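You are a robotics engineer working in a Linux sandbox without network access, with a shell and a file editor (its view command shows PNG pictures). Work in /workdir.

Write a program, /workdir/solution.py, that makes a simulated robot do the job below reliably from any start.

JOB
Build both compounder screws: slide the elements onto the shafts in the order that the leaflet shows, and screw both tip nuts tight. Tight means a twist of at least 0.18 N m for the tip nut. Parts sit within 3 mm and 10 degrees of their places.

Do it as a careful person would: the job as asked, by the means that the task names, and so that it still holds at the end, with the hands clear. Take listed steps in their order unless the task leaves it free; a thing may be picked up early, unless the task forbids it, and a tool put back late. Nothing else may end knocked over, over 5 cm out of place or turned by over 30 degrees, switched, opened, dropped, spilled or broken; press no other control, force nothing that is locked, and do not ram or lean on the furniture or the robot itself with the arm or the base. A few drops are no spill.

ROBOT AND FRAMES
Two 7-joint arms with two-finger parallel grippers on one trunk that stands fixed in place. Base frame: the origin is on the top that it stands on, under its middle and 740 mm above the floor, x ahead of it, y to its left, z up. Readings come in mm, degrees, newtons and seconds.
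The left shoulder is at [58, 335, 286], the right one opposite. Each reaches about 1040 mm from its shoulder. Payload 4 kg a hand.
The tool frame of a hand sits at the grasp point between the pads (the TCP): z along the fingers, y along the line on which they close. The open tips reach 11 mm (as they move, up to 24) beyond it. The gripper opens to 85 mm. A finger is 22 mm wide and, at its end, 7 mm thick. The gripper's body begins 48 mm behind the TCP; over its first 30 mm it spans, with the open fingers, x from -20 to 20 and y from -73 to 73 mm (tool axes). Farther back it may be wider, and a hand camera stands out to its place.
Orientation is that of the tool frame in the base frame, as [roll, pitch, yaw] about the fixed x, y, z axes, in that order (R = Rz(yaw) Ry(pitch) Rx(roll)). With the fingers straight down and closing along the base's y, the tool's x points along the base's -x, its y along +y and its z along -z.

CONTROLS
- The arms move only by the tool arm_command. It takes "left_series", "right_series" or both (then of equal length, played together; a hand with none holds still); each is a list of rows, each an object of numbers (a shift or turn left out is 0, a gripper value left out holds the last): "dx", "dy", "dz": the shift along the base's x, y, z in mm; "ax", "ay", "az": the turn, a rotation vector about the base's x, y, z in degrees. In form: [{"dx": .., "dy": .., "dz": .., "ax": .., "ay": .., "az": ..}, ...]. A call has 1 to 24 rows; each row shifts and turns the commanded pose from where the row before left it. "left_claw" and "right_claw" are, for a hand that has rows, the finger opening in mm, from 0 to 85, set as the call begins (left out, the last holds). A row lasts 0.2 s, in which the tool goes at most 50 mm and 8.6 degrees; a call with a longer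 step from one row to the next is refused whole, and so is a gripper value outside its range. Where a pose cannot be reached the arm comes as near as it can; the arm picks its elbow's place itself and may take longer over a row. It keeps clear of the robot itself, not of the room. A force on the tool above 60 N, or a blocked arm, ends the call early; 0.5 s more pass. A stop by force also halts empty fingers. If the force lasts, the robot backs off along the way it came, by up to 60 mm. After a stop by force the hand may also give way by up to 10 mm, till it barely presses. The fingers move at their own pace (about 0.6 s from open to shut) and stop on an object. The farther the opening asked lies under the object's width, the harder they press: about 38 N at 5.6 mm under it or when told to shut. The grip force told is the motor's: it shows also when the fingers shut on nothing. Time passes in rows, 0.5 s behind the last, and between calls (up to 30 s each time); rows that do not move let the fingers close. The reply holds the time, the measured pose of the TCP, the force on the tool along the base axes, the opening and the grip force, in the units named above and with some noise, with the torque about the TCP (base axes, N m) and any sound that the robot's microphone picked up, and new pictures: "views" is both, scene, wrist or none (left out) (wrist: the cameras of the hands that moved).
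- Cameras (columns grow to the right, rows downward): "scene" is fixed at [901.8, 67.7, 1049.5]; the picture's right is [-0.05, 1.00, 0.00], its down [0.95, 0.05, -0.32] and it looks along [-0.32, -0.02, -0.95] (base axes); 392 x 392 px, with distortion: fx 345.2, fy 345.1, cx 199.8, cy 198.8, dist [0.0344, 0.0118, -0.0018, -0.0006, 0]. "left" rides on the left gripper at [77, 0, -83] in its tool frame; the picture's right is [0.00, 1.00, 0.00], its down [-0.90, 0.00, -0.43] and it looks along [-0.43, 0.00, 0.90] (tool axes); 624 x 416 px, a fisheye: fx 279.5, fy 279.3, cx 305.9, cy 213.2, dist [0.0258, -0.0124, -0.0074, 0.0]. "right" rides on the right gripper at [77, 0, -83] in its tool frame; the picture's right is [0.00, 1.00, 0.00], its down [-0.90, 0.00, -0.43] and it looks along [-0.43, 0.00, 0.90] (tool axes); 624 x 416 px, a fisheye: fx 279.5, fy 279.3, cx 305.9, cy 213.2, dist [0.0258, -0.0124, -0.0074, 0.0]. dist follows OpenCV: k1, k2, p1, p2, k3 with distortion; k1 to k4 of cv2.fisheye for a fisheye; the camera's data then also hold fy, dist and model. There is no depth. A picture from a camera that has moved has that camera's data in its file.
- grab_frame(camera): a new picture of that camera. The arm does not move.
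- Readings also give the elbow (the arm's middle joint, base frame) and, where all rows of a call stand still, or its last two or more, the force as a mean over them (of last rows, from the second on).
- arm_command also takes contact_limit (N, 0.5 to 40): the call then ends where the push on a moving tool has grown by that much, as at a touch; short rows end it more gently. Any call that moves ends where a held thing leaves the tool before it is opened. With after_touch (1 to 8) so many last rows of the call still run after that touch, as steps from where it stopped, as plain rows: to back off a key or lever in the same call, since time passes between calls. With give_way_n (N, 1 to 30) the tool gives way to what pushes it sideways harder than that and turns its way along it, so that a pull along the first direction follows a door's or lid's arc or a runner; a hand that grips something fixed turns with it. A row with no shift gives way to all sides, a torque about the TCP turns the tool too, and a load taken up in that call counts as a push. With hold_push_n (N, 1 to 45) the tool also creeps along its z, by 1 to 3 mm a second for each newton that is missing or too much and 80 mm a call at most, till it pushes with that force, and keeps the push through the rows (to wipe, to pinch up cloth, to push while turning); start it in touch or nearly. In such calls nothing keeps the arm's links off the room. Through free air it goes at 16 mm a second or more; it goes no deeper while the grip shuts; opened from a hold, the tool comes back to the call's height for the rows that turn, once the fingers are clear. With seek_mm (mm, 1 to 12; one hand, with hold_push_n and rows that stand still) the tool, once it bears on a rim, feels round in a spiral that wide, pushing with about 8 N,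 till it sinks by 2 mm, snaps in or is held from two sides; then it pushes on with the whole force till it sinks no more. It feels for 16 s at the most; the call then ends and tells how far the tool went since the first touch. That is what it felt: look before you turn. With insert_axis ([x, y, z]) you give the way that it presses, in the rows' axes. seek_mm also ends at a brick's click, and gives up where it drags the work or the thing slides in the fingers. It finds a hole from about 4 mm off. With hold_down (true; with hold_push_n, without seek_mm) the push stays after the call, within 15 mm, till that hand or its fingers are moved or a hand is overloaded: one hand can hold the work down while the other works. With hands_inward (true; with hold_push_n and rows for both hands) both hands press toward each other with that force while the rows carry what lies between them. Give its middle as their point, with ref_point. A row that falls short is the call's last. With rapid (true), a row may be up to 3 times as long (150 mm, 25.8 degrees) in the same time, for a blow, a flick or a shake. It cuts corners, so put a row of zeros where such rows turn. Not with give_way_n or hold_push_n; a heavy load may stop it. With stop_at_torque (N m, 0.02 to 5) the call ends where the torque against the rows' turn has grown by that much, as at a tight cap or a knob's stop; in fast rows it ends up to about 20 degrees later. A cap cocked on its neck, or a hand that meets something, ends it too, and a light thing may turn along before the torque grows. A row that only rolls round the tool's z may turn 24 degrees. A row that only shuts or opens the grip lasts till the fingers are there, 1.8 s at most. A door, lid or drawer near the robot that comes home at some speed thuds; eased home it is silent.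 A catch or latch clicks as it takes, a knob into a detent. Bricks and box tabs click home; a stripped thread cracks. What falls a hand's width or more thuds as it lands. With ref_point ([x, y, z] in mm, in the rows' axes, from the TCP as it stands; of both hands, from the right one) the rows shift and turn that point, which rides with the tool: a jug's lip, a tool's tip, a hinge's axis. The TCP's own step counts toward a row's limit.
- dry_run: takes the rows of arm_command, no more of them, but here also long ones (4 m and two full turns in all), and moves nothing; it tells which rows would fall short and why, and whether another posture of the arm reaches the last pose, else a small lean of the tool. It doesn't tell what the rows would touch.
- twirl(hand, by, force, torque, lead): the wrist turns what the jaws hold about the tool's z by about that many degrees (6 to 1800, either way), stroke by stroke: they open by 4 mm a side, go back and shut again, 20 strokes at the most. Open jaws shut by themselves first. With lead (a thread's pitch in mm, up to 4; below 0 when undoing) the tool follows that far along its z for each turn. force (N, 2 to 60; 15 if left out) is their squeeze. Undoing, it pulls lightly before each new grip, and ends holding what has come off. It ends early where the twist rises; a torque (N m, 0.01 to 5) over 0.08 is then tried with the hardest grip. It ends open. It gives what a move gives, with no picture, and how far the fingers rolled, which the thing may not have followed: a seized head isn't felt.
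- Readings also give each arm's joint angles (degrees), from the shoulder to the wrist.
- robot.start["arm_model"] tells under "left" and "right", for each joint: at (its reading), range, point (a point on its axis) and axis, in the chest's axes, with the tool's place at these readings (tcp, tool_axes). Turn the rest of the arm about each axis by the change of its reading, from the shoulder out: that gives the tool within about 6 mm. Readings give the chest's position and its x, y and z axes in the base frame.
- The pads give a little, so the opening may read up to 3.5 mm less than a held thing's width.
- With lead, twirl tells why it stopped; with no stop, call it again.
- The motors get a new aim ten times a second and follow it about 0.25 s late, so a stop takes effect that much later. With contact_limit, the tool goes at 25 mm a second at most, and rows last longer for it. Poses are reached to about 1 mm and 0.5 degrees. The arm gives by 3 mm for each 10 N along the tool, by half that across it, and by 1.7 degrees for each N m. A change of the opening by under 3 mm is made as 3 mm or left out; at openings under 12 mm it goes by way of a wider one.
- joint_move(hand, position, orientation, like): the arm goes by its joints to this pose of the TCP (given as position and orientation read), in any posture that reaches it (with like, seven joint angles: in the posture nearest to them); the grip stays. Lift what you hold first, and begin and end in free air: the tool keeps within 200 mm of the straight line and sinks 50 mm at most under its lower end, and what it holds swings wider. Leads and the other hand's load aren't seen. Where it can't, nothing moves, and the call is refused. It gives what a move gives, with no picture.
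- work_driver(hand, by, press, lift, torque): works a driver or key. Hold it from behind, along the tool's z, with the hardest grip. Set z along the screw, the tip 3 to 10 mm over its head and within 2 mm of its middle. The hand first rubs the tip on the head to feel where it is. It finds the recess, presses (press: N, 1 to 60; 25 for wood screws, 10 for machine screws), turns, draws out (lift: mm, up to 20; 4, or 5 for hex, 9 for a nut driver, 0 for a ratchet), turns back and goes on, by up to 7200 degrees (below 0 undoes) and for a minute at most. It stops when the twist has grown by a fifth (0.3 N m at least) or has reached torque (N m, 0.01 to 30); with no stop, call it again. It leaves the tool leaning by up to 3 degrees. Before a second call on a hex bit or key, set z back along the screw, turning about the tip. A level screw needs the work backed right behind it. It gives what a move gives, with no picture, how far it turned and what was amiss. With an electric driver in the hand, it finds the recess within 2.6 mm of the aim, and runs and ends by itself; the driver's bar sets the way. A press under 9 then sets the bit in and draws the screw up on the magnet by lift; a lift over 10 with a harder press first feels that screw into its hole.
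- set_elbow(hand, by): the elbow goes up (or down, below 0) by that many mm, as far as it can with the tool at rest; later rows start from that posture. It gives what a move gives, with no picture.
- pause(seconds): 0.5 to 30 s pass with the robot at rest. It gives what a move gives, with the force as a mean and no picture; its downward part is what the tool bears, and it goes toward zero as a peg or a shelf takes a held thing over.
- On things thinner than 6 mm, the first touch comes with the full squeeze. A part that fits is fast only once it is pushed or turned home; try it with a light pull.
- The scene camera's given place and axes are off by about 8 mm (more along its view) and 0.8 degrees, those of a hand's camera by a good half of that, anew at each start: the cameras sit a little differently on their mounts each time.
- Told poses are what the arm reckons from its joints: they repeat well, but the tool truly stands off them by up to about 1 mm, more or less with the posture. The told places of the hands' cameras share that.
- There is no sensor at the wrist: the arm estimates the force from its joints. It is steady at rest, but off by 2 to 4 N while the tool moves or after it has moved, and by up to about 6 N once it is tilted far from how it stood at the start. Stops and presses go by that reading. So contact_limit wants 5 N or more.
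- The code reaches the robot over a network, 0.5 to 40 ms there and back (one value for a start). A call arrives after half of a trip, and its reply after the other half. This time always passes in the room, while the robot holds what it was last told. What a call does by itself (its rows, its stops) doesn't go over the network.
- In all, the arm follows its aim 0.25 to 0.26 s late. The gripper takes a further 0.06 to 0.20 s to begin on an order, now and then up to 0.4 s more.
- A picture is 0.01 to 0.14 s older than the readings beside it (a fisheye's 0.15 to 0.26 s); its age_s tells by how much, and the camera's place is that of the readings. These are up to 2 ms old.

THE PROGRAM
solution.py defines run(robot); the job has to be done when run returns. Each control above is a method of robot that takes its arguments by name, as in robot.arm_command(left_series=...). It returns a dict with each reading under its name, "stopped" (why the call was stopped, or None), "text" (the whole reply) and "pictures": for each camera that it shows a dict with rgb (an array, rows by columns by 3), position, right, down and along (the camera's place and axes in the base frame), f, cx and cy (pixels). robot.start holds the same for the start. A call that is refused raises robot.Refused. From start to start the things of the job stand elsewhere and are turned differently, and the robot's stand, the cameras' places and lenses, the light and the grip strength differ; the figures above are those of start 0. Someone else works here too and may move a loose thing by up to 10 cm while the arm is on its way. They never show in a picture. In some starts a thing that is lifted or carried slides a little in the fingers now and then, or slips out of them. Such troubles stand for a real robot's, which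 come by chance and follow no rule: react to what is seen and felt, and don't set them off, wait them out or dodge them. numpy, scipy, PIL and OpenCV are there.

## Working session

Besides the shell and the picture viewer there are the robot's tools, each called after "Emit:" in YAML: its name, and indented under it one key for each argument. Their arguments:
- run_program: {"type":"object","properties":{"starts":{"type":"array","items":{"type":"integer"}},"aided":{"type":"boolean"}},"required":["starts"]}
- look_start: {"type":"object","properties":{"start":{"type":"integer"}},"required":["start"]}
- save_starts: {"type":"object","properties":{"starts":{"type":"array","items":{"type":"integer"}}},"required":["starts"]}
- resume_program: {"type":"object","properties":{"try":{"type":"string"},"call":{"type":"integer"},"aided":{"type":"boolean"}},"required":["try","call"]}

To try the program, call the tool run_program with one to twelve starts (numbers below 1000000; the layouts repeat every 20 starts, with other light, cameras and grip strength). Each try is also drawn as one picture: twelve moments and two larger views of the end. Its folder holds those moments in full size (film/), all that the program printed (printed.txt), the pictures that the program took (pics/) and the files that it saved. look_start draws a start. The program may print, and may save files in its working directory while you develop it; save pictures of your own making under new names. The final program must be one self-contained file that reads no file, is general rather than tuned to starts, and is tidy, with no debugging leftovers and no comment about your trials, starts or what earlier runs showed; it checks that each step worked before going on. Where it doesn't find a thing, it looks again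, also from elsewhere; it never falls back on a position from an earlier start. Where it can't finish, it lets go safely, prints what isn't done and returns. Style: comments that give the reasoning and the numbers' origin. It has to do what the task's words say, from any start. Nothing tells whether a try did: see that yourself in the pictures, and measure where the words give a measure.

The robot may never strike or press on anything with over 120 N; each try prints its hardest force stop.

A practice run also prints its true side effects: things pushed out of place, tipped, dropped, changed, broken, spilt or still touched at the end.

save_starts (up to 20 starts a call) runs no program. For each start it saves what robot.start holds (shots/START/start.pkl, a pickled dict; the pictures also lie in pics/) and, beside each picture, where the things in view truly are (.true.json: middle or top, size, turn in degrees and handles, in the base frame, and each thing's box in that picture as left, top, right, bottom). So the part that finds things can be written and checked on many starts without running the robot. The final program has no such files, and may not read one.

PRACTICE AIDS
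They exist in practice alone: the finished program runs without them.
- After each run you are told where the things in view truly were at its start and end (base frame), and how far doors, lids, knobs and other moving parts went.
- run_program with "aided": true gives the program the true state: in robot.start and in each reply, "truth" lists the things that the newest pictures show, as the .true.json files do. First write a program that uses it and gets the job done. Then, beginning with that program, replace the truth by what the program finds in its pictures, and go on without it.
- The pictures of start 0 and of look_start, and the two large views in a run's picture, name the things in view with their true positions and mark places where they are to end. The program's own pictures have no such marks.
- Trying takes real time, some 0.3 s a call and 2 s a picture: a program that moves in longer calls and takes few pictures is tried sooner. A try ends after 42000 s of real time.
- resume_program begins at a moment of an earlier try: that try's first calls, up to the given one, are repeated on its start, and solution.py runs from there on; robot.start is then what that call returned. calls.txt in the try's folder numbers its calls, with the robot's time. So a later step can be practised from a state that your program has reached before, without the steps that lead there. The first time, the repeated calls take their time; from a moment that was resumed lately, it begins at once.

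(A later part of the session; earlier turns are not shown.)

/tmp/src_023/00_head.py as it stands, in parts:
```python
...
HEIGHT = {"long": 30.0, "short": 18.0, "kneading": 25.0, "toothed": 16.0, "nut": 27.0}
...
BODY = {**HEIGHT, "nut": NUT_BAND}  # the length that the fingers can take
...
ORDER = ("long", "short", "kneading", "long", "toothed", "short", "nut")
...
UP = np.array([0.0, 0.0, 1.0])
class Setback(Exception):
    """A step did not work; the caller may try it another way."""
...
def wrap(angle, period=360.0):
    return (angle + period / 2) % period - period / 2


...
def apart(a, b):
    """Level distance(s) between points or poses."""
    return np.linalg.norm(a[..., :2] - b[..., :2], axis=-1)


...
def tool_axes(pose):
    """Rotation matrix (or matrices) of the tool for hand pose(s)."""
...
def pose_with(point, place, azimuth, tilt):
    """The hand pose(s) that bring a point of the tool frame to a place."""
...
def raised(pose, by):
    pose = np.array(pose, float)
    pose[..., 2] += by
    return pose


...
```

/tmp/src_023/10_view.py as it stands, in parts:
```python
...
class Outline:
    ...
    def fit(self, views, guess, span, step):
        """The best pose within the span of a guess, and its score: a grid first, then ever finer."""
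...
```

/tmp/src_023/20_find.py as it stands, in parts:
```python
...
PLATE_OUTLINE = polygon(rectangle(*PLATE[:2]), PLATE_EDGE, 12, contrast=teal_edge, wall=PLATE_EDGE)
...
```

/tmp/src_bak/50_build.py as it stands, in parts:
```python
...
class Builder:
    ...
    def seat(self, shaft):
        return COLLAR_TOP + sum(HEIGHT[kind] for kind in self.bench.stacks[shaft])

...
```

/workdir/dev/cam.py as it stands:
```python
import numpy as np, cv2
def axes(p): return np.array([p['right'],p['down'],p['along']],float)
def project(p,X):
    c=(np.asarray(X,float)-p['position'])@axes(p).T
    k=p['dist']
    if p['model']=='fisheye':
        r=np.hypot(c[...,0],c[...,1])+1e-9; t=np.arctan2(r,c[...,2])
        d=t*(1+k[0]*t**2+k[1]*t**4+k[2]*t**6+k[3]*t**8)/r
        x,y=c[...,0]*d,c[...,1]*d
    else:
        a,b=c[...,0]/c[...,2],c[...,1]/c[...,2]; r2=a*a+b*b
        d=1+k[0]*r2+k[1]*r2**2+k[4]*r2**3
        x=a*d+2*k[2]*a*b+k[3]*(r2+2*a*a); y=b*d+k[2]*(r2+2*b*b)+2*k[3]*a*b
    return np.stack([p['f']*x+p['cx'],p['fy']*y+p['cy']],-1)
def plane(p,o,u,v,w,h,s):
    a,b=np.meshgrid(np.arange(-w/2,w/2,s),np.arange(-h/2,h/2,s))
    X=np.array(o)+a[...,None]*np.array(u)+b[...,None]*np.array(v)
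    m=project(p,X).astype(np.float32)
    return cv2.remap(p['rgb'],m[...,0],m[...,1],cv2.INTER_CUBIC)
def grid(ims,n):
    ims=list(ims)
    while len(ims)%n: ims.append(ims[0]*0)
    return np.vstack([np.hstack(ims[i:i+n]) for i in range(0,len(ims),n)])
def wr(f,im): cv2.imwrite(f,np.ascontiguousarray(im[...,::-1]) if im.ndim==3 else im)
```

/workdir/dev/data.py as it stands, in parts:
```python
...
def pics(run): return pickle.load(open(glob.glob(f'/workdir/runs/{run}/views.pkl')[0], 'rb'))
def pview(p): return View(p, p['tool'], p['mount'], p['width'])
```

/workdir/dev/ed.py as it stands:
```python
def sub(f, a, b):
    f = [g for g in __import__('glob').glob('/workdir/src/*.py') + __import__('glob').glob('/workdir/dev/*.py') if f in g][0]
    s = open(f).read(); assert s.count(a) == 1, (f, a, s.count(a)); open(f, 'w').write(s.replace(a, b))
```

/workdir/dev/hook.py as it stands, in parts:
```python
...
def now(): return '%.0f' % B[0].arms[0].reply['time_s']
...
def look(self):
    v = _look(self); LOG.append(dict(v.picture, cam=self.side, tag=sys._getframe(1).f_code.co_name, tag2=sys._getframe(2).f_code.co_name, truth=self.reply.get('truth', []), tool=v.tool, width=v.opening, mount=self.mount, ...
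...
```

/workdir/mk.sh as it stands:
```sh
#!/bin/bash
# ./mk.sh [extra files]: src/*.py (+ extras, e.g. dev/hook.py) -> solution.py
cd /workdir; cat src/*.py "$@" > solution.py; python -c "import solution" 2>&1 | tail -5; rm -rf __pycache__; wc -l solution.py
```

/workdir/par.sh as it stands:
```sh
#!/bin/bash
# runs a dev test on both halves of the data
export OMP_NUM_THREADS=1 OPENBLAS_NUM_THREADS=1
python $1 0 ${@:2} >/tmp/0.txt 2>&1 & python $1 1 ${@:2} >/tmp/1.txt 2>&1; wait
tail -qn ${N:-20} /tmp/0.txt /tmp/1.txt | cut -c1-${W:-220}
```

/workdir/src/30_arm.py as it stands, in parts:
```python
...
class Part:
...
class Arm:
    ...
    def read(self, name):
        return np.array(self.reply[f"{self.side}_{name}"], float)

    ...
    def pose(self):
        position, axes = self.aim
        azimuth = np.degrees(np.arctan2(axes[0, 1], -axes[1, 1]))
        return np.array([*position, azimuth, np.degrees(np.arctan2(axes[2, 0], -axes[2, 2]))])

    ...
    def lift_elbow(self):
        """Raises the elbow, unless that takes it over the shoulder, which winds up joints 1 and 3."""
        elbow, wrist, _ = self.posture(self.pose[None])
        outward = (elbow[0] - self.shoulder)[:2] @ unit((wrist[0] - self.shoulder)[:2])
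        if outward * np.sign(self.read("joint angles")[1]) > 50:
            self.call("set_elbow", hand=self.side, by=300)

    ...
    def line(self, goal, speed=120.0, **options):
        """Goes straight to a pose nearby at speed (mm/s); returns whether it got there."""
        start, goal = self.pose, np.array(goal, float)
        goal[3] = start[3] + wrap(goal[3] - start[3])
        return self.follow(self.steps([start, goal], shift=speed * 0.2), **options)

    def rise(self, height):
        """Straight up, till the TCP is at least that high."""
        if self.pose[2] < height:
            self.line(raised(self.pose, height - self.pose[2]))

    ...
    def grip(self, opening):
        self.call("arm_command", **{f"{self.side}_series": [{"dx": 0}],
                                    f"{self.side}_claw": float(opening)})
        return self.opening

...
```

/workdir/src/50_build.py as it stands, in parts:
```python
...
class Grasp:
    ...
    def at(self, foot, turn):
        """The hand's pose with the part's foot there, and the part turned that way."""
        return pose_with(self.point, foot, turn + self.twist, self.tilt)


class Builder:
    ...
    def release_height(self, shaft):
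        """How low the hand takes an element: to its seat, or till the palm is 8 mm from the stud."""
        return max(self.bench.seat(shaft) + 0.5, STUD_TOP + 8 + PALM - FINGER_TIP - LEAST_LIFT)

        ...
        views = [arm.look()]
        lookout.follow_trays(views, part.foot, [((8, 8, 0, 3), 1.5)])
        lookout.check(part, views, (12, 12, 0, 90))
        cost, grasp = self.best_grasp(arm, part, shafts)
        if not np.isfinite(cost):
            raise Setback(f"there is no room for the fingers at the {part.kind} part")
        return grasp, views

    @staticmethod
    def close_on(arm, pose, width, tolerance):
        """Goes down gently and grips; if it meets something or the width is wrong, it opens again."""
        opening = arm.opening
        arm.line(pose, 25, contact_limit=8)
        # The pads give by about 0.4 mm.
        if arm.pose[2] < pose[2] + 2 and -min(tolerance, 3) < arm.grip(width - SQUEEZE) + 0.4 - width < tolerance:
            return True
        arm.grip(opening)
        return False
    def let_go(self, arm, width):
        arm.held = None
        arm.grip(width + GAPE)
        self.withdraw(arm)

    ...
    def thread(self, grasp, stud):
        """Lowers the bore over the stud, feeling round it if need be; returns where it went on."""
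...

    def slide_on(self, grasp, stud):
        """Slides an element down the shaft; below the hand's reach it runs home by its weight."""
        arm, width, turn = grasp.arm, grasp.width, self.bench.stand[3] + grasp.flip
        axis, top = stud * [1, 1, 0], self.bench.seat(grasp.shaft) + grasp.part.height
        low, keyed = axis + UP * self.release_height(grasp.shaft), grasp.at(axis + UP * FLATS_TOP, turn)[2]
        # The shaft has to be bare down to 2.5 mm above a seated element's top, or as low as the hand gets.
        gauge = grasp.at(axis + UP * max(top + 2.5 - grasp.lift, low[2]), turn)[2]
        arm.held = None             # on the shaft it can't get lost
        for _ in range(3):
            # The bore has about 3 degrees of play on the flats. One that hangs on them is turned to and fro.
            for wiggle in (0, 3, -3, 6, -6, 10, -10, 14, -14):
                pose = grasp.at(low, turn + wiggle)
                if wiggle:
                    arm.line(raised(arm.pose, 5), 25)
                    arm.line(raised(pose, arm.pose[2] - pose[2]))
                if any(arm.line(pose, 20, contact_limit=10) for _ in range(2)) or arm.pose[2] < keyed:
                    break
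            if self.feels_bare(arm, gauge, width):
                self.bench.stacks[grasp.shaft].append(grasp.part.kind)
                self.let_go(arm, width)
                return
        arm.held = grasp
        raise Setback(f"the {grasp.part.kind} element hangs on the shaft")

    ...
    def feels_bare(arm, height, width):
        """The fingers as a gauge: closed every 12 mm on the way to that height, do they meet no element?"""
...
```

```bash
cd /workdir && cat > dev/win.sh <<'EOF'
#!/bin/bash
# win.sh RUNDIR t0 t1 [lines] [width]: a window of a hooked log
grep -v "^   parts" /workdir/runs/$1/printed.txt | sed -E "s/ q \[[^]]*\]//; s/\((left|right) hand\): the force on the tool changed.*/STOP/; s/arm_c //" | awk -v a=$2 -v b=$3 '{t=($1=="."||$1=="NOTE")?$2:$1} (t+0>=a && t+0<=b) {p=1} (t+0>b){p=0} p' | cut -c1-${5:-130} | head -${4:-40}
EOF
bash dev/win.sh 024_start1201 440 505 36; echo; bash dev/win.sh 024_start1022 450 465 9; echo; bash dev/win.sh 024_start1311 468 490 16; python dev/brief.py 023 | cut -d'|' -f1 | grep -o "slide_on[0-9]*x[0-9]*" | tr '\n' ' '; echo;  python dev/brief.py 018 | cut -d'|' -f1 | grep -o "slide_on[0-9]*x[0-9]*" | tr '\n' ' '
```

```text
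    . 442 l [631.1, -46.3, 182.1] F [-1.2, -0.6, -1.1] w 34.4  5 STOP
    . 443 l [631.1, -46.5, 182.0] F [-1.0, -0.3, 0.7] w 34.4  4 STOP
    . 446 l [631.1, -46.0, 185.9] F [-1.2, -1.2, -2.6] w 34.4  4 STOP
    . 447 l [631.2, -46.0, 185.3] F [-1.4, -1.5, -1.2] w 34.4  4 STOP
    . 450 l [631.4, -46.4, 190.0] F [-2.0, 0.0, 0.5] w 34.4  4 STOP
    . 451 l [631.3, -46.3, 190.0] F [-2.6, 0.0, 0.5] w 34.4  4 STOP
    . 455 l [631.4, -46.1, 189.6] F [-2.7, 0.1, 1.1] w 34.4  5 STOP
    . 456 l [631.3, -46.1, 189.5] F [-2.5, -0.5, 0.7] w 34.4  3 STOP
    . 459 l [631.7, -46.9, 190.6] F [-2.5, 0.5, 0.6] w 34.4  4 STOP
    . 460 l [631.4, -46.7, 190.6] F [-2.3, 0.9, 0.8] w 34.4  4 STOP
    . 464 l [632.2, -46.3, 190.2] F [-1.4, 0.3, 2.0] w 34.4  4 STOP
    . 465 l [631.9, -46.4, 190.2] F [-0.5, -0.4, 0.7] w 34.4  4 STOP
    . 466 l [631.9, -46.5, 190.3] F [-0.4, -0.1, 0.3] w 47.2  
    . 469 l [631.9, -46.4, 190.0] F [-2.4, -0.2, 0.4] w 34.8  3 STOP
    . 470 l [631.9, -46.4, 189.9] F [-0.3, -0.8, 1.1] w 34.8  4 STOP
    . 474 l [631.3, -46.5, 193.1] F [-2.8, 1.7, 0.5] w 34.4  5 STOP
    . 475 l [631.3, -46.5, 193.2] F [-1.6, 0.3, -0.3] w 34.4  3 STOP
    . 478 l [631.3, -46.1, 185.8] F [-1.2, -0.3, 0.1] w 34.4  6 STOP
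    . 479 l [631.3, -45.9, 183.7] F [-1.0, 0.2, -1.0] w 34.4  4 STOP
    . 482 l [631.3, -46.3, 189.2] F [-1.8, 0.8, -0.7] w 34.4  4 STOP
    . 483 l [631.3, -46.3, 188.4] F [-0.6, 0.7, -1.5] w 34.4  3 STOP
    . 486 l [632.3, -47.4, 192.6] F [-0.9, -2.0, -0.9] w 34.4  4 STOP
    . 487 l [631.8, -47.4, 192.2] F [-2.0, -0.8, -0.7] w 34.4  4 STOP
    . 490 l [631.0, -47.0, 194.3] F [-1.5, -2.3, 0.8] w 34.4  4 STOP
    . 492 l [631.2, -47.2, 194.4] F [-0.9, -2.2, -0.3] w 34.4  4 STOP
    . 495 l [631.7, -47.1, 194.0] F [-2.9, -2.7, 0.6] w 34.4  5 STOP
    . 496 l [631.7, -46.9, 194.0] F [-2.0, -2.4, 1.0] w 34.4  4 STOP
    . 500 l [630.9, -47.2, 195.3] F [-3.3, -1.8, 0.2] w 34.4  5 STOP
    . 501 l [631.1, -47.2, 195.3] F [-3.3, -1.8, 0.0] w 34.4  4 STOP
    . 504 l [631.3, -46.8, 194.9] F [-1.2, -3.7, -0.9] w 34.4  5 STOP

    . 452 l [393.8, 75.6, 196.3] F [0.6, 0.8, 2.8] w 34.9  
452 thread (<l toothed[783.3, 395.6, 4.0, 69.3]/0.44/0 az408 t10 l4 s0 f180> [391.4, 75.6, 177.0]) -> [391.4, 75.6, 177.0]
    . 454 l [393.3, 76.8, 184.6] F [0.7, 0.0, 2.9] w 34.9  6 STOP
    . 455 l [393.3, 76.8, 184.6] F [1.4, -0.1, 3.3] w 34.9  3 STOP
    . 459 l [393.2, 77.1, 159.1] F [0.4, 3.5, 4.9] w 34.9  
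    . 461 l [393.0, 76.2, 173.4] F [0.6, 0.0, -0.4] w 47.7  
464 slide_on (<l toothed[783.3, 395.6, 4.0, 69.3]/0.44/0 az408 t10 l4 s0 f180> [391.4, 75.6, 177.0]) -> None
464 choose (short (0 1)) -> <l short[201.8, -124.8, 4.0, 161.3]/0.51/0 az181 t0 l4 s0 f0>

    . 469 l [435.4, 147.5, 185.6] F [-3.7, -0.2, -0.7] w 34.3  4 STOP
    . 470 l [435.4, 147.5, 185.5] F [-4.3, -0.3, -1.1] w 34.3  3 STOP
    . 472 l [435.4, 147.4, 188.9] F [-6.1, 4.5, -1.1] w 34.3  3 STOP
    . 474 l [435.2, 147.6, 185.1] F [-3.9, 2.7, -4.3] w 34.3  3 STOP
    . 476 l [436.0, 145.7, 186.6] F [-2.7, 1.8, -1.9] w 46.8  
    . 479 l [435.5, 145.8, 174.4] F [-4.1, 1.6, -0.2] w 46.8  
    . 482 l [435.5, 145.8, 162.2] F [-2.8, 1.4, 2.0] w 46.8  
    . 485 l [435.4, 145.8, 157.0] F [-3.4, 1.8, -0.1] w 46.8  
489 slide_on (<l long[635.6, 276.9, 4.0, 38.4]/0.48/0 az360 t0 l10 s1 f180> [435.4, 146.9, 177.0]) -> None
489 choose (long (0)) -> <l long[726.6, 369.9, 4.0, -1.0]/0.44/0 az319 t0 l10 s0 f180>
slide_on324x4 slide_on466x5 slide_on498x4 slide_on518x3 slide_on502x3 slide_on551x3 slide_on575x3 slide_on216x23 slide_on643x3 slide_on327x3 slide_on409x6 slide_on170x4 slide_on362x3 slide_on403x4 slide_on771x26 slide_on360x3 slide_on480x3 slide_on517x5 
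slide_on310x6 slide_on314x4 slide_on494x6 slide_on301x4 slide_on413x6 
```

```bash
cd /workdir; bash dev/win.sh 024_start1201 415 443 9 170; awk '$2>432 && $2<452' runs/024_start1201/calls.txt | tr '\n' ';'; echo; python - <<'EOF'
import re,glob
# first stop of each slide: foot height, grasp
import numpy as np
for d in sorted(glob.glob('/workdir/runs/024*')):
    if d[-4:] not in ('1201','1269','1290','1353','1311'): continue
    L=open(d+'/printed.txt').read().split('\n'); out=[]
    for i,l in enumerate(L):
        m=re.match(r'(\d+) thread \(<(\w) (\w+)\[[^\]]*, ([-\d.]+)\]\S* az(\d+) t(-?\d+) l(\d+)',l)
        if m and m.group(3)!='nut':
            z0=float(re.search(r', ([\d.]+)\] F',L[i-1]).group(1)); z1=float(re.search(r', ([\d.]+)\] F',L[i+1]).group(1))
            stop='changed' in L[i+1] and 'changed' in L[i+2]
            out.append(f"{m.group(2)}{m.group(3)[0].upper()}w{(int(m.group(5))-float(m.group(4)))%180:.0f}t{m.group(6)}l{m.group(7)}"+(f"!{168-(z0-z1):.0f}" if stop else ''))
    print(d[-4:],' '.join(out))
EOF
```

```text
    . 416 l [660.5, 334.6, 31.7] F [-1.5, 0.3, 0.7] w 47.6  
418 pick (<l long[661.5, 335.6, 4.0, 45.0]/0.48/0 az375 t10 l4 s1 f0> (1)) -> <l long[661.5, 335.6, 4.0, 45.0]/0.48/0 az376 t10 l4 s1 f0>
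422 carry (<l long[661.5, 335.6, 4.0, 45.0]/0.48/0 az376 t10 l4 s1 f0>) -> [632.3, -48.1, 177.0]
    . 427 l [632.2, -47.0, 195.7] F [-1.1, -1.2, -1.2] w 34.4  
427 thread (<l long[661.5, 335.6, 4.0, 45.0]/0.48/0 az376 t10 l4 s1 f0> [632.3, -48.1, 177.0]) -> [632.3, -48.1, 177.0]
    . 429 l [631.4, -47.0, 185.6] F [-0.7, 0.1, 1.1] w 34.4  6 STOP
    . 430 l [631.3, -47.0, 185.5] F [-0.6, 0.0, 1.3] w 34.4  4 STOP
    . 433 l [631.5, -46.9, 185.6] F [-2.3, 1.6, -1.8] w 34.4  5 STOP
    . 434 l [631.4, -46.9, 185.6] F [-1.7, 0.4, 0.3] w 34.4  4 STOP
207 433.0 s arm_command;208 434.2 s arm_command;209 434.9 s arm_command;210 435.6 s arm_command;211 437.2 s arm_command;212 438.6 s arm_command;213 439.3 s arm_command;214 440.2 s arm_command;215 441.7 s arm_command;216 442.9 s arm_command;217 443.6 s arm_command;218 444.5 s arm_command;219 445.8 s arm_command;220 447.0 s arm_command;221 447.7 s arm_command;222 448.6 s arm_command;223 449.9 s arm_command;224 451.1 s arm_command;225 451.9 s arm_command;
1201 rLw30t10l10 lLw60t0l4 rSw50t0l4 rSw140t10l4 rKw39t10l4 lKw69t0l4 lLw110t0l10 lLw151t10l4!158 lTw134t20l4!158 lTw91t20l4!159 lSw160t20l10!154 lSw30t20l4
1269 rLw100t10l4 rLw70t10l10 rSw20t0l4 lSw160t0l4!157 lKw10t0l4 lKw11t10l4!157 lLw10t0l17!154 lLw171t10l10 lTw180t10l4 lTw8t20l4 lSw30t0l4!157 lSw20t10l10!154 lSw20t10l4
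1290 rLw178t0l10 lLw160t0l17 lSw160t0l4 lSw9t0l4 lKw169t0l4 lKw170t0l14 lLw19t0l10 lLw158t0l4!156 lTw142t10l4 lTw10t30l4!157 lTw160t0l4 lSw130t0l4 lSw41t10l4
1311 rLw129t0l10 rLw39t0l17 rSw170t10l4 rSw60t0l4 rKw60t10l4 lKw140t10l14 lLw142t0l10!157 lLw140t0l10 lTw148t20l4 lTw130t30l4 lSw150t0l4!160 lSw80t0l4
1353 rLw60t0l4!156 rLw29t0l10 rSw80t0l4 rSw139t0l4 rKw30t0l4 lKw0t0l4 lLw140t0l4 rLw169t0l10!157 rLw40t0l10 lTw150t0l4 lTw129t0l4 rSw21t0l4 rSw40t0l4
```

```bash
cd /workdir && awk '$2>420 && $2<431' runs/024_start1201/calls.txt | tr '\n' ';'; cat > dev/e_stick.py <<'EOF'
import numpy as np
def run(robot):
    def show(tag, r):
        T = [t for t in r.get('truth', []) if abs(t['centre'][0] - 632) < 15 and abs(t['centre'][1] + 48) < 15 and t['centre'][2] > 100 or 'stand' in t['name']]
        print(tag, r['left_position'], r['left_orientation'], 'F', r['left_contact_force'], 'M', r['left_moment'], 'STOP' if r['stopped'] else '', [(t['centre'], t['tilt'], t['yaw']) for t in T])
    def go(tag, n=1, views='none', **k):
        o = {a: k.pop(a) for a in ('contact_limit', 'left_claw') if a in k}
        r = robot.arm_command(left_series=[{a: v / n for a, v in (k or {'dx': 0}).items()}] * n, views=views, **o); show(tag, r); return r
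    go('start', views='both')
    for i in range(8):
        go('down', 2, dz=-2 if i else -6, views='wrist' if i > 1 else 'none')
    go('open', views='both', left_claw=47)
EOF
cp dev/e_stick.py solution.py
```

```text
199 421.7 s arm_command;200 422.4 s arm_command;201 423.5 s arm_command;202 427.0 s arm_command;203 428.7 s arm_command;204 430.0 s arm_command;205 430.7 s arm_command;
```

Emit:
resume_program:
  try: "024_start1201"
  call: 202
  aided: true

```text
start 1201: the program ran to its end; ended at 436 s after 10 calls; force stops 0; side effects: none; picture: runs/025_start1201/film.png
truly, at the start (base frame, mm): screw shaft stand middle [592.0, -17.0, 88.0], turned 142.0 degrees; long conveying element middle [193.0, -135.0, 19.0], turned 70.0 degrees; long conveying element middle [602.0, 138.0, 15.0], turned 105.0 degrees; short conveying element middle [323.0, -179.0, 13.0], turned -44.0 degrees; short conveying element middle [137.0, -83.0, 9.0], turned -64.0 degrees; kneading block middle [286.0, -126.0, 17.0], turned -61.0 degrees; kneading block middle [601.0, 376.0, 13.0], turned -120.0 degrees; long conveying element middle [296.0, -49.0, 19.0], turned -47.0 degrees; long conveying element middle [661.0, 336.0, 19.0], turned 45.0 degrees; toothed mixing element middle [763.0, 210.0, 12.0], turned 95.0 degrees; toothed mixing element middle [841.0, 298.0, 12.0], turned -61.0 degrees; short conveying element middle [569.0, 282.0, 13.0], turned -76.0 degrees; short conveying element middle [332.0, -93.0, 13.0], turned -132.0 degrees; tip nut middle [718.0, 319.0, 18.0], turned -36.0 degrees; tip nut middle [441.0, -198.0, 14.0], turned 28.0 degrees; first element tray middle [283.0, -148.0, 6.0], turned 45.0 degrees
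truly, at the end (base frame, mm): screw shaft stand middle [592.0, -17.0, 88.0], turned 142.0 degrees; long conveying element middle [553.0, 13.0, 116.0], turned -36.0 degrees; long conveying element middle [553.0, 13.0, 43.0], turned -37.0 degrees; short conveying element middle [553.0, 13.0, 67.0], turned 143.0 degrees; short conveying element middle [137.0, -83.0, 9.0], turned -64.0 degrees; kneading block middle [632.0, -48.0, 89.0], turned 143.0 degrees; kneading block middle [553.0, 13.0, 89.0], turned -39.0 degrees; long conveying element middle [632.0, -48.0, 43.0], turned 145.0 degrees; long conveying element middle [632.0, -48.0, 170.0], turned -35.0 degrees; toothed mixing element middle [763.0, 210.0, 12.0], turned 95.0 degrees; toothed mixing element middle [841.0, 298.0, 12.0], turned -61.0 degrees; short conveying element middle [569.0, 282.0, 13.0], turned -76.0 degrees; short conveying element middle [632.0, -48.0, 67.0], turned -34.0 degrees; tip nut middle [718.0, 319.0, 18.0], turned -36.0 degrees; tip nut middle [441.0, -198.0, 14.0], turned 28.0 degrees; second element tray middle [714.0, 283.0, 6.0], turned 45.0 degrees
start [631.9, -47.1, 195.8] [180.0, -10.0, -66.2] F [-1.2, -1.1, -1.2] M [0.14, 0.08, 0.22]  [([592.0, -17.0, 88.0], 0, 142.0), ([633.0, -49.0, 180.0], 2, -35.0)]
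down [631.9, -47.1, 189.6] [180.0, -10.0, -66.2] F [-2.0, 0.1, -0.2] M [-0.04, -0.07, 0.32]  [([592.0, -17.0, 88.0], 0, 142.0), ([632.0, -49.0, 174.0], 2, -35.0)]
down [632.0, -47.2, 188.4] [180.0, -10.0, -66.2] F [-2.0, -0.2, 0.4] M [0.0, -0.14, 0.3]  [([592.0, -17.0, 88.0], 0, 142.0), ([632.0, -49.0, 172.0], 2, -35.0)]
down [631.5, -46.9, 186.2] [180.0, -10.0, -66.2] F [-0.7, -0.4, 0.3] M [-0.07, -0.06, 0.26]  [([592.0, -17.0, 88.0], 0, 142.0), ([632.0, -49.0, 170.0], 2, -35.0)]
down [631.5, -46.9, 186.1] [-179.9, -10.1, -66.2] F [-1.4, 0.1, 3.5] M [-0.09, -0.03, 0.26]  [([592.0, -17.0, 88.0], 0, 142.0), ([632.0, -48.0, 170.0], 2, -35.0)]
down [631.5, -46.9, 186.0] [-179.9, -10.2, -66.2] F [-2.2, 0.7, 5.8] M [-0.09, -0.03, 0.27]  [([592.0, -17.0, 88.0], 0, 142.0), ([632.0, -48.0, 170.0], 2, -35.0)]
down [631.4, -46.9, 185.9] [-179.9, -10.2, -66.2] F [-2.9, 1.3, 8.2] M [-0.08, -0.01, 0.25]  [([592.0, -17.0, 88.0], 0, 142.0), ([632.0, -48.0, 170.0], 2, -35.0)]
down [631.4, -46.9, 185.9] [-179.9, -10.3, -66.2] F [-3.4, 1.5, 9.5] M [-0.07, -0.01, 0.27]  [([592.0, -17.0, 88.0], 0, 142.0), ([632.0, -48.0, 170.0], 2, -35.0)]
down [631.4, -46.8, 185.8] [-179.8, -10.3, -66.2] F [-4.3, 2.2, 11.9] M [-0.06, 0.01, 0.26]  [([592.0, -17.0, 88.0], 0, 142.0), ([632.0, -48.0, 170.0], 2, -35.0)]
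open [631.4, -46.8, 185.7] [-179.8, -10.4, -66.2] F [-0.6, -0.5, 0.9] M [-0.09, -0.07, 0.27]  [([592.0, -17.0, 88.0], 0, 142.0), ([632.0, -48.0, 170.0], 2, -35.0)]
```

```bash
cd /workdir && ls runs/025_start1201/pics | tail -4; python - <<'EOF'
import glob, cv2
f=sorted(glob.glob('/workdir/runs/025_start1201/pics/*left.png'))
a=cv2.imread(f[-2])[110:330,200:410]; b=cv2.imread(f[-1])[110:330,200:410]
cv2.imwrite('/workdir/v/stick.png', cv2.resize(cv2.hconcat([a,b]),None,fx=2.5,fy=2.5,interpolation=cv2.INTER_CUBIC))
EOF
cat > dev/t_yaw.py <<'EOF'
from data import *
import re
for d in sorted(glob.glob('/workdir/runs/024*'))[int(sys.argv[1])::2]:
    L = pics(d[14:]); line = [l for l in open(d + '/printed.txt') if l.startswith('   parts')][1]
    stand = np.array(eval(re.search(r'stand (\[[^\]]*\])', line).group(1))); s0 = stand[3]; out = []
    for p in L:
        if p['tag'] == 'carry':
            stand, sc = PLATE_OUTLINE.fit([pview(p)], stand, (25, 25, 0, 8), 3); out.append(f"{p['cam'][0]}{stand[3]:.1f}")
    print(d[-4:], s0, ' '.join(out))
EOF
bash par.sh dev/t_yaw.py
```

```text
246_left.json
246_left.png
246_scene.json
246_scene.png
1022 48.5 r48.3 l48.4 l48.5 l48.4 l48.5 l48.4 l48.6 l48.4 l48.5 l48.3 l48.4 l48.4 l48.3 l48.4
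1201 -38.0 r-37.9 l-38.0 r-37.9 r-37.9 r-38.0 l-37.8 l-37.8 l-38.0 l-37.9 l-37.8 l-37.9 l-37.9 l-37.9 l-37.8 l-37.9 l-37.5 l-37.6 l-37.1 l-37.9
1248 34.5 r34.8 l34.5 l34.4 l34.7 l34.6 l34.6 l34.7 l34.5 l34.5 l34.7 l34.7 l34.6 l34.5 l34.4
1290 51.1 r51.2 l51.2 l51.3 l51.2 l51.0 l51.4 l51.7 l51.3 l51.2 l51.2 l51.2 l51.2 l51.2 l51.3 l51.2
1332 49.5 r49.7 l50.1 l50.2 l50.4 l50.1 l50.4 l50.4 l50.3 l50.4 l50.4 l50.0 l50.2 l50.2 l50.4
1107 -55.1 r-55.5 r-55.5 l-55.5 r-55.5 r-55.4 l-55.8 l-55.6 l-55.7 l-55.6 l-55.6 r-55.5 r-55.5 r-55.6 l-55.6
1223 -23.6 r-23.5 l-23.5 l-23.6 l-23.5 l-23.4 l-23.5 l-23.4 l-23.7 l-24.1 l-23.5 l-23.6 r-23.7 l-23.6 l-23.5
1269 48.4 r48.4 r48.3 r48.5 l48.5 l48.7 l48.3 l48.5 l48.5 l48.5 l48.5 l48.7 l48.6 l48.3 l48.6 l48.6 l48.5
1311 62.9 r62.7 r62.9 r62.7 r62.8 r62.7 l63.2 l63.4 l63.3 l63.2 l63.3 l63.4 l63.3 l63.1 l63.2
1353 -76.4 r-76.5 r-76.4 r-76.4 r-76.8 r-76.4 l-76.6 l-76.5 r-76.8 r-76.4 l-76.6 l-76.6 r-76.4 r-76.7 r-76.5 l-76.5
```

View /workdir/v/stick.png

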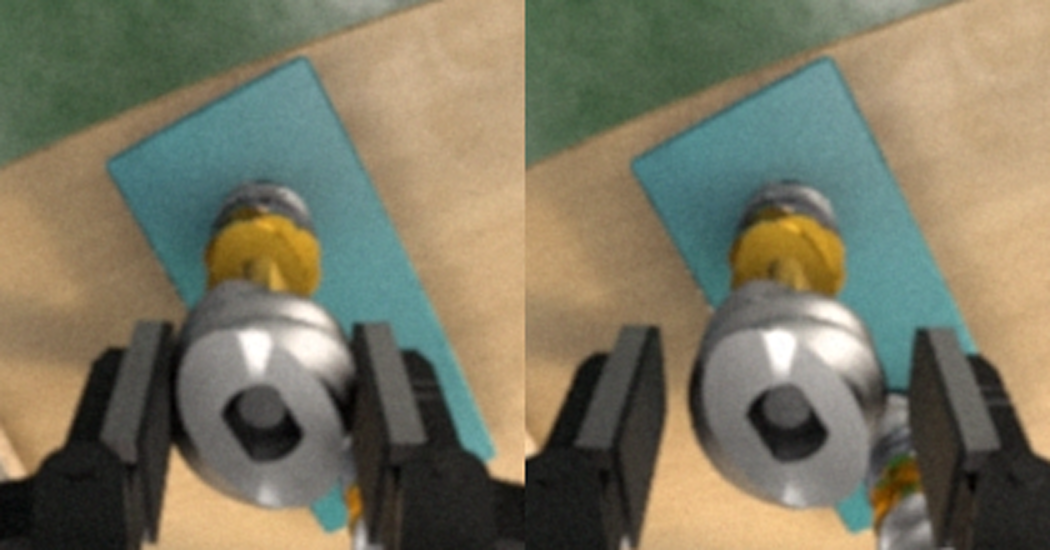

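```bash
cd /workdir; cp -r src /tmp/src_024; cat > /tmp/e3.py <<'EOF'
s = open('/workdir/src/50_build.py').read()
a = s.index('    def slide_on(self'); b = s.index('    @staticmethod\n    def feels_bare')
s = s[:a] + '''    def slide_on(self, grasp, stud):
        """Slides an element down the shaft; below the hand's reach it runs home by its weight."""
        arm, low = grasp.arm, self.release_height(grasp.shaft)
        # The shaft has to end up bare down to 2.5 mm above a seated element's top, or as low as the hand gets.
        bare = max(self.bench.seat(grasp.shaft) + grasp.part.height + 2.5 - grasp.lift, low)
        end, gauge = (grasp.at(UP * height, 0.0)[2] for height in (low, bare))
        arm.held = None             # on the shaft it can't get lost
        # Pushing only wedges an element that sits askew in the fingers. Lifted and let go, it rights itself.
        # Its bore has about 3 degrees of play on the flats, so it is turned ever farther to and fro as well.
        for turn in (0, 4, -8, 12, -16, 20, -24):
            if not arm.line(raised(arm.pose, end - arm.pose[2]), 12, contact_limit=7):
                arm.line(raised(arm.pose, 5), 25)
                arm.line(arm.pose + [0, 0, 0, turn, 0])
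            if self.feels_bare(arm, gauge, grasp.width):
                self.bench.stacks[grasp.shaft].append(grasp.part.kind)
                self.let_go(arm, grasp.width)
                return
        arm.held = grasp
        raise Setback(f"the {grasp.part.kind} element hangs on the shaft")

''' + s[b:]
open('/workdir/src/50_build.py', 'w').write(s)
EOF
python /tmp/e3.py; cat > dev/e_stick2.py <<'EOF'

# ======== development only: takes the top element off askew and puts it on again
def _run(robot):
    b = Builder(robot); bench = b.bench; arm = bench.arms[0]; bench.working = arm
    bench.stand = np.array([592.9, -17.4, 0, -37.9]); stud = np.array([632.3, -48.1, 177.0]); axis = stud * [1, 1, 0]
    kind = ORDER[LEVEL]; bench.stacks = (list(ORDER[:4]), list(ORDER[:LEVEL])); seat = bench.seat(1)
    def true():
        arm.look(); T = sorted([t for t in arm.reply['truth'] if apart(np.array(t['centre']), stud) < 15], key=lambda t: -t['centre'][2])[0]
        return T['centre'][2] - HEIGHT[kind] / 2, T['tilt'], wrap(T['yaw'] + 38, 180)
    az0 = arm.pose[3]
    if LEVEL == 3:
        g = Grasp(arm, Part(kind, np.zeros(4)), az0 + 37.9, 10.0, 3.5, 1, 0.0); b.slide_on(g, stud); print('RESULT natural', true())
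    rng = np.random.default_rng(1)
    for tilt, yaw in CASES:
        bench.stacks[1][LEVEL:] = []
        foot, _, off = true()
        if foot > seat + 2: print('RESULT not seated', foot); break
        az = az0 + rng.uniform(-50, 50); lift = max(3.5, 116 - seat)
        g = Grasp(arm, Part(kind, np.zeros(4)), az + 37.9, 0.0, lift, 1, 0.0)
        # the error turns about the pads' middle, as a slide does
        mid = (lift + HEIGHT[kind]) / 2
        p = pose_with(g.point - [0, 0, mid - 2], axis + UP * (seat + mid), az + off - yaw, float(tilt))
        arm.line(raised(p, 242 - p[2])); arm.lift_elbow(); arm.line(p, 60); arm.grip(27); arm.line(raised(p, 195 - seat), 60)
        arm.held = g; t0 = arm.reply['time_s']
        try:
            s = b.thread(g, stud); before = true(); t1 = arm.reply['time_s']; b.slide_on(g, s); res = 'ok'
        except Setback as e: res = str(e)
        print('RESULT', (tilt, yaw), 'twist %.0f' % wrap(g.twist, 180), 'in hand', before, res, '%.0f+%.0f s' % (t1 - t0, arm.reply['time_s'] - t1))
    print('RESULT end', true())
LEVEL = 3
CASES = [(0, 0), (2, 0), (4, 0), (-4, 0), (0, 4), (3, 3), (-3, -5), (0, -7), (4, 8), (-4, 4), (2, -4), (7, 0), (0, 12), (10, 5)]
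EOF
bash mk.sh dev/hook.py dev/e_stick2.py
```

```text
1708 solution.py
```

Emit:
resume_program:
  try: "024_start1201"
  call: 202
  aided: true

```text
start 1201: the program ran to its end; ended at 982 s after 440 calls; force stops 0; side effects: none; picture: runs/026_start1201/film.png
truly, at the start (base frame, mm): screw shaft stand middle [592.0, -17.0, 88.0], turned 142.0 degrees; long conveying element middle [193.0, -135.0, 19.0], turned 70.0 degrees; long conveying element middle [602.0, 138.0, 15.0], turned 105.0 degrees; short conveying element middle [323.0, -179.0, 13.0], turned -44.0 degrees; short conveying element middle [137.0, -83.0, 9.0], turned -64.0 degrees; kneading block middle [286.0, -126.0, 17.0], turned -61.0 degrees; kneading block middle [601.0, 376.0, 13.0], turned -120.0 degrees; long conveying element middle [296.0, -49.0, 19.0], turned -47.0 degrees; long conveying element middle [661.0, 336.0, 19.0], turned 45.0 degrees; toothed mixing element middle [763.0, 210.0, 12.0], turned 95.0 degrees; toothed mixing element middle [841.0, 298.0, 12.0], turned -61.0 degrees; short conveying element middle [569.0, 282.0, 13.0], turned -76.0 degrees; short conveying element middle [332.0, -93.0, 13.0], turned -132.0 degrees; tip nut middle [718.0, 319.0, 18.0], turned -36.0 degrees; tip nut middle [441.0, -198.0, 14.0], turned 28.0 degrees; first element tray middle [283.0, -148.0, 6.0], turned 45.0 degrees
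truly, at the end (base frame, mm): screw shaft stand middle [592.0, -17.0, 88.0], turned 142.0 degrees; long conveying element middle [553.0, 13.0, 116.0], turned -36.0 degrees; long conveying element middle [553.0, 13.0, 43.0], turned -37.0 degrees; short conveying element middle [553.0, 13.0, 67.0], turned 143.0 degrees; kneading block middle [632.0, -48.0, 89.0], turned 146.0 degrees; kneading block middle [553.0, 13.0, 89.0], turned -39.0 degrees; long conveying element middle [632.0, -48.0, 43.0], turned 144.0 degrees; long conveying element middle [632.0, -48.0, 116.0], turned -38.0 degrees; toothed mixing element middle [763.0, 210.0, 12.0], turned 95.0 degrees; toothed mixing element middle [841.0, 298.0, 12.0], turned -61.0 degrees; short conveying element middle [569.0, 282.0, 13.0], turned -76.0 degrees; short conveying element middle [632.0, -48.0, 67.0], turned -34.0 degrees; tip nut middle [718.0, 319.0, 18.0], turned -36.0 degrees; tip nut middle [441.0, -198.0, 14.0], turned 28.0 degrees; second element tray middle [714.0, 283.0, 6.0], turned 45.0 degrees; first element tray middle [283.0, -149.0, 6.0], turned 45.0 degrees
```

```bash
cd /workdir && grep -A12 -E "CRASH" runs/026*/printed.txt | cut -c1-160; grep -E "RESULT" runs/026*/printed.txt | cut -c1-160
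```

```text
RESULT natural (101.0, 0, -1.0)
RESULT (0, 0) twist -27 in hand (167.0, 0, 0.0) ok 5+15 s
RESULT (2, 0) twist 17 in hand (166.0, 2, 0.0) ok 5+22 s
RESULT (4, 0) twist -64 in hand (166.0, 4, 0.0) ok 5+23 s
RESULT (-4, 0) twist 17 in hand (167.0, 1, 1.0) ok 5+21 s
RESULT (0, 4) twist -47 in hand (167.0, 0, 5.0) ok 5+21 s
RESULT (3, 3) twist -36 in hand (166.0, 3, -1.0) ok 5+27 s
RESULT (-3, -5) twist 4 in hand (167.0, 3, -6.0) ok 5+21 s
RESULT (0, -7) twist -37 in hand (167.0, 0, -6.0) ok 5+29 s
RESULT (4, 8) twist -23 in hand (166.0, 4, 8.0) ok 5+21 s
RESULT (-4, 4) twist -76 in hand (167.0, 4, 4.0) ok 5+21 s
RESULT (2, -4) twist -3 in hand (166.0, 2, -4.0) ok 5+24 s
RESULT (7, 0) twist -24 in hand (166.0, 7, 1.0) ok 6+21 s
RESULT (0, 12) twist -45 in hand (167.0, 0, 12.0) ok 5+30 s
RESULT (10, 5) twist 1 in hand (167.0, 10, 6.0) ok 5+21 s
RESULT end (101.0, 0, 0.0)
```

```bash
cd /workdir; python - <<'EOF'
import sys; sys.path.insert(0, '/workdir/dev')
from ed import sub
sub('50_build', '''        arm, low = grasp.arm, self.release_height(grasp.shaft)
''', '''        arm, entry, low = grasp.arm, grasp.arm.pose[2], self.release_height(grasp.shaft)
''')
sub('50_build', '''                arm.line(raised(arm.pose, 5), 25)
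''', '''                arm.rise(min(arm.pose[2] + 5, entry))
''')
sub('e_stick2', 'LEVEL = 3\nCASES', 'LEVEL = 5\nCASES')
sub('e_stick2', 'list(ORDER[:4])', 'list(ORDER[:LEVEL + 1])')
EOF
grep -E "slide_on .*short" runs/024_start1201/printed.txt | cut -c1-130; T=$(grep -E "slide_on .*short" runs/024_start1201/printed.txt | tail -1 | cut -d' ' -f1); awk -v t=$T '$2>t-3 && $2<t+3' runs/024_start1201/calls.txt; bash mk.sh dev/hook.py dev/e_stick2.py
```

```text
262 slide_on (<r short[431.1, -81.8, 0.0, 172.5]/0.45/0 az402 t0 l4 s1 f180> [632.0, -49.0, 177.0]) -> None
296 slide_on (<r short[322.6, -179.4, 4.0, 135.8]/0.42/0 az276 t10 l4 s0 f0> [553.3, 13.0, 177.0]) -> None
771 slide_on (<l short[569.4, 281.4, 4.0, 105.1]/0.38/0 az445 t20 l10 s1 f0> [632.3, -48.3, 177.0]) RAISED Setback('the short elem
815 slide_on (<l short[137.2, -83.7, 0.0, 116.5]/0.39/0 az147 t20 l4 s1 f0> [632.0, -48.4, 177.0]) -> None
843 slide_on (<l short[347.2, -85.3, 4.0, -115.6]/0.38/1 az-45 t0 l4 s0 f0> [553.4, 13.2, 177.0]) -> None
515 841.1 s arm_command
516 842.0 s arm_command
517 843.1 s arm_command
1708 solution.py
```

```bash
cd /workdir && awk '$2>812 && $2<818' runs/024_start1201/calls.txt; grep -n "entry" src/50_build.py; tail -3 solution.py; sed -i 's/az = az0 + rng.uniform(-50, 50)/az = -30 + rng.uniform(-50, 50)/' dev/e_stick2.py; bash mk.sh dev/hook.py dev/e_stick2.py
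```

```text
497 812.4 s arm_command
498 813.3 s arm_command
499 814.2 s arm_command
500 815.3 s arm_command
328:        arm, entry, low = grasp.arm, grasp.arm.pose[2], self.release_height(grasp.shaft)
337:                arm.rise(min(arm.pose[2] + 5, entry))
    print('RESULT end', true())
LEVEL = 5
CASES = [(0, 0), (2, 0), (4, 0), (-4, 0), (0, 4), (3, 3), (-3, -5), (0, -7), (4, 8), (-4, 4), (2, -4), (7, 0), (0, 12), (10, 5)]
1708 solution.py
```

Emit:
resume_program:
  try: "024_start1201"
  call: 500
  aided: true

```text
start 1201: the program ran to its end; ended at 814 s after 7 calls; force stops 2, the hardest at 70 N; side effects: none; picture: runs/027_start1201/film.png
truly, at the start (base frame, mm): screw shaft stand middle [592.0, -17.0, 88.0], turned 142.0 degrees; long conveying element middle [193.0, -135.0, 19.0], turned 70.0 degrees; long conveying element middle [602.0, 138.0, 15.0], turned 105.0 degrees; short conveying element middle [323.0, -179.0, 13.0], turned -44.0 degrees; short conveying element middle [137.0, -83.0, 9.0], turned -64.0 degrees; kneading block middle [286.0, -126.0, 17.0], turned -61.0 degrees; kneading block middle [601.0, 376.0, 13.0], turned -120.0 degrees; long conveying element middle [296.0, -49.0, 19.0], turned -47.0 degrees; long conveying element middle [661.0, 336.0, 19.0], turned 45.0 degrees; toothed mixing element middle [763.0, 210.0, 12.0], turned 95.0 degrees; toothed mixing element middle [841.0, 298.0, 12.0], turned -61.0 degrees; short conveying element middle [569.0, 282.0, 13.0], turned -76.0 degrees; short conveying element middle [332.0, -93.0, 13.0], turned -132.0 degrees; tip nut middle [718.0, 319.0, 18.0], turned -36.0 degrees; tip nut middle [441.0, -198.0, 14.0], turned 28.0 degrees; first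 element tray middle [283.0, -148.0, 6.0], turned 45.0 degrees
truly, at the end (base frame, mm): screw shaft stand middle [592.0, -18.0, 88.0], turned 142.0 degrees; long conveying element middle [553.0, 13.0, 116.0], turned -38.0 degrees; long conveying element middle [553.0, 13.0, 43.0], turned -38.0 degrees; short conveying element middle [553.0, 13.0, 67.0], turned 142.0 degrees; kneading block middle [632.0, -48.0, 89.0], turned 143.0 degrees; kneading block middle [553.0, 13.0, 89.0], turned -40.0 degrees; long conveying element middle [632.0, -48.0, 43.0], turned 144.0 degrees; long conveying element middle [632.0, -48.0, 116.0], turned -36.0 degrees; toothed mixing element middle [678.0, 64.0, 8.0], turned 13.0 degrees; toothed mixing element middle [891.0, 396.0, 12.0], turned -40.0 degrees; short conveying element middle [660.0, 283.0, 13.0], turned -73.0 degrees; short conveying element middle [632.0, -48.0, 67.0], turned -36.0 degrees; tip nut middle [769.0, 375.0, 18.0], turned -13.0 degrees; tip nut middle [441.0, -198.0, 14.0], turned 28.0 degrees; first element tray middle [283.0, -149.0, 6.0], turned 45.0 degrees
```

```bash
cd /workdir && grep -A12 -E "CRASH" runs/027*/printed.txt | cut -c1-160; grep -E "RESULT" runs/027*/printed.txt | cut -c1-160
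```

```text
CRASH Traceback (most recent call last):
  File "solution.py", line 1674, in run
    try: _run(robot)
         ~~~~^^^^^^^
  File "solution.py", line 1705, in _run
    print('RESULT', (tilt, yaw), 'twist %.0f' % wrap(g.twist, 180), 'in hand', before, res, '%.0f+%.0f s' % (t1 - t0, arm.reply['time_s'] - t1))
                                                                               ^^^^^^
UnboundLocalError: cannot access local variable 'before' where it is not associated with a value

cpu 0 sim 814 pics 1



    print('RESULT', (tilt, yaw), 'twist %.0f' % wrap(g.twist, 180), 'in hand', before, res, '%.0f+%.0f s' % (t1 - t0, arm.reply['time_s'] - t1))
```

```bash
cd /workdir; cat > dev/e_askew.py <<'EOF'

# ======== development only: takes every part a little askew
_close = Builder.close_on; _rng = np.random.default_rng(5)
def close_on(arm, pose, width, tolerance):
    f = sys._getframe(1)
    if f.f_code.co_name == 'pick' and not f.f_locals['part'].lean and not f.f_locals['part'].failures:
        g = f.f_locals['grasp']; _rng.uniform(size=int(pose[0]) % 7)
        tilt, yaw = _rng.uniform(-6, 6), _rng.uniform(-9, 9); up = min(_rng.uniform(1, 5), max(BODY[g.part.kind] - g.lift - 4, 1))
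        pad = np.array([0, 0, 16.0])
        pose = pose_with(pad, pose[:3] + tool_axes(pose) @ pad + UP * up, pose[3] + yaw, pose[4] + tilt)
        print(now(), 'ASKEW', g.part.kind, '%.0f %.0f %.0f' % (tilt, yaw, up))
    return _close(arm, pose, width, tolerance)
Builder.close_on = staticmethod(close_on)
EOF
bash mk.sh dev/hook.py dev/e_askew.py
```

```text
1690 solution.py
```

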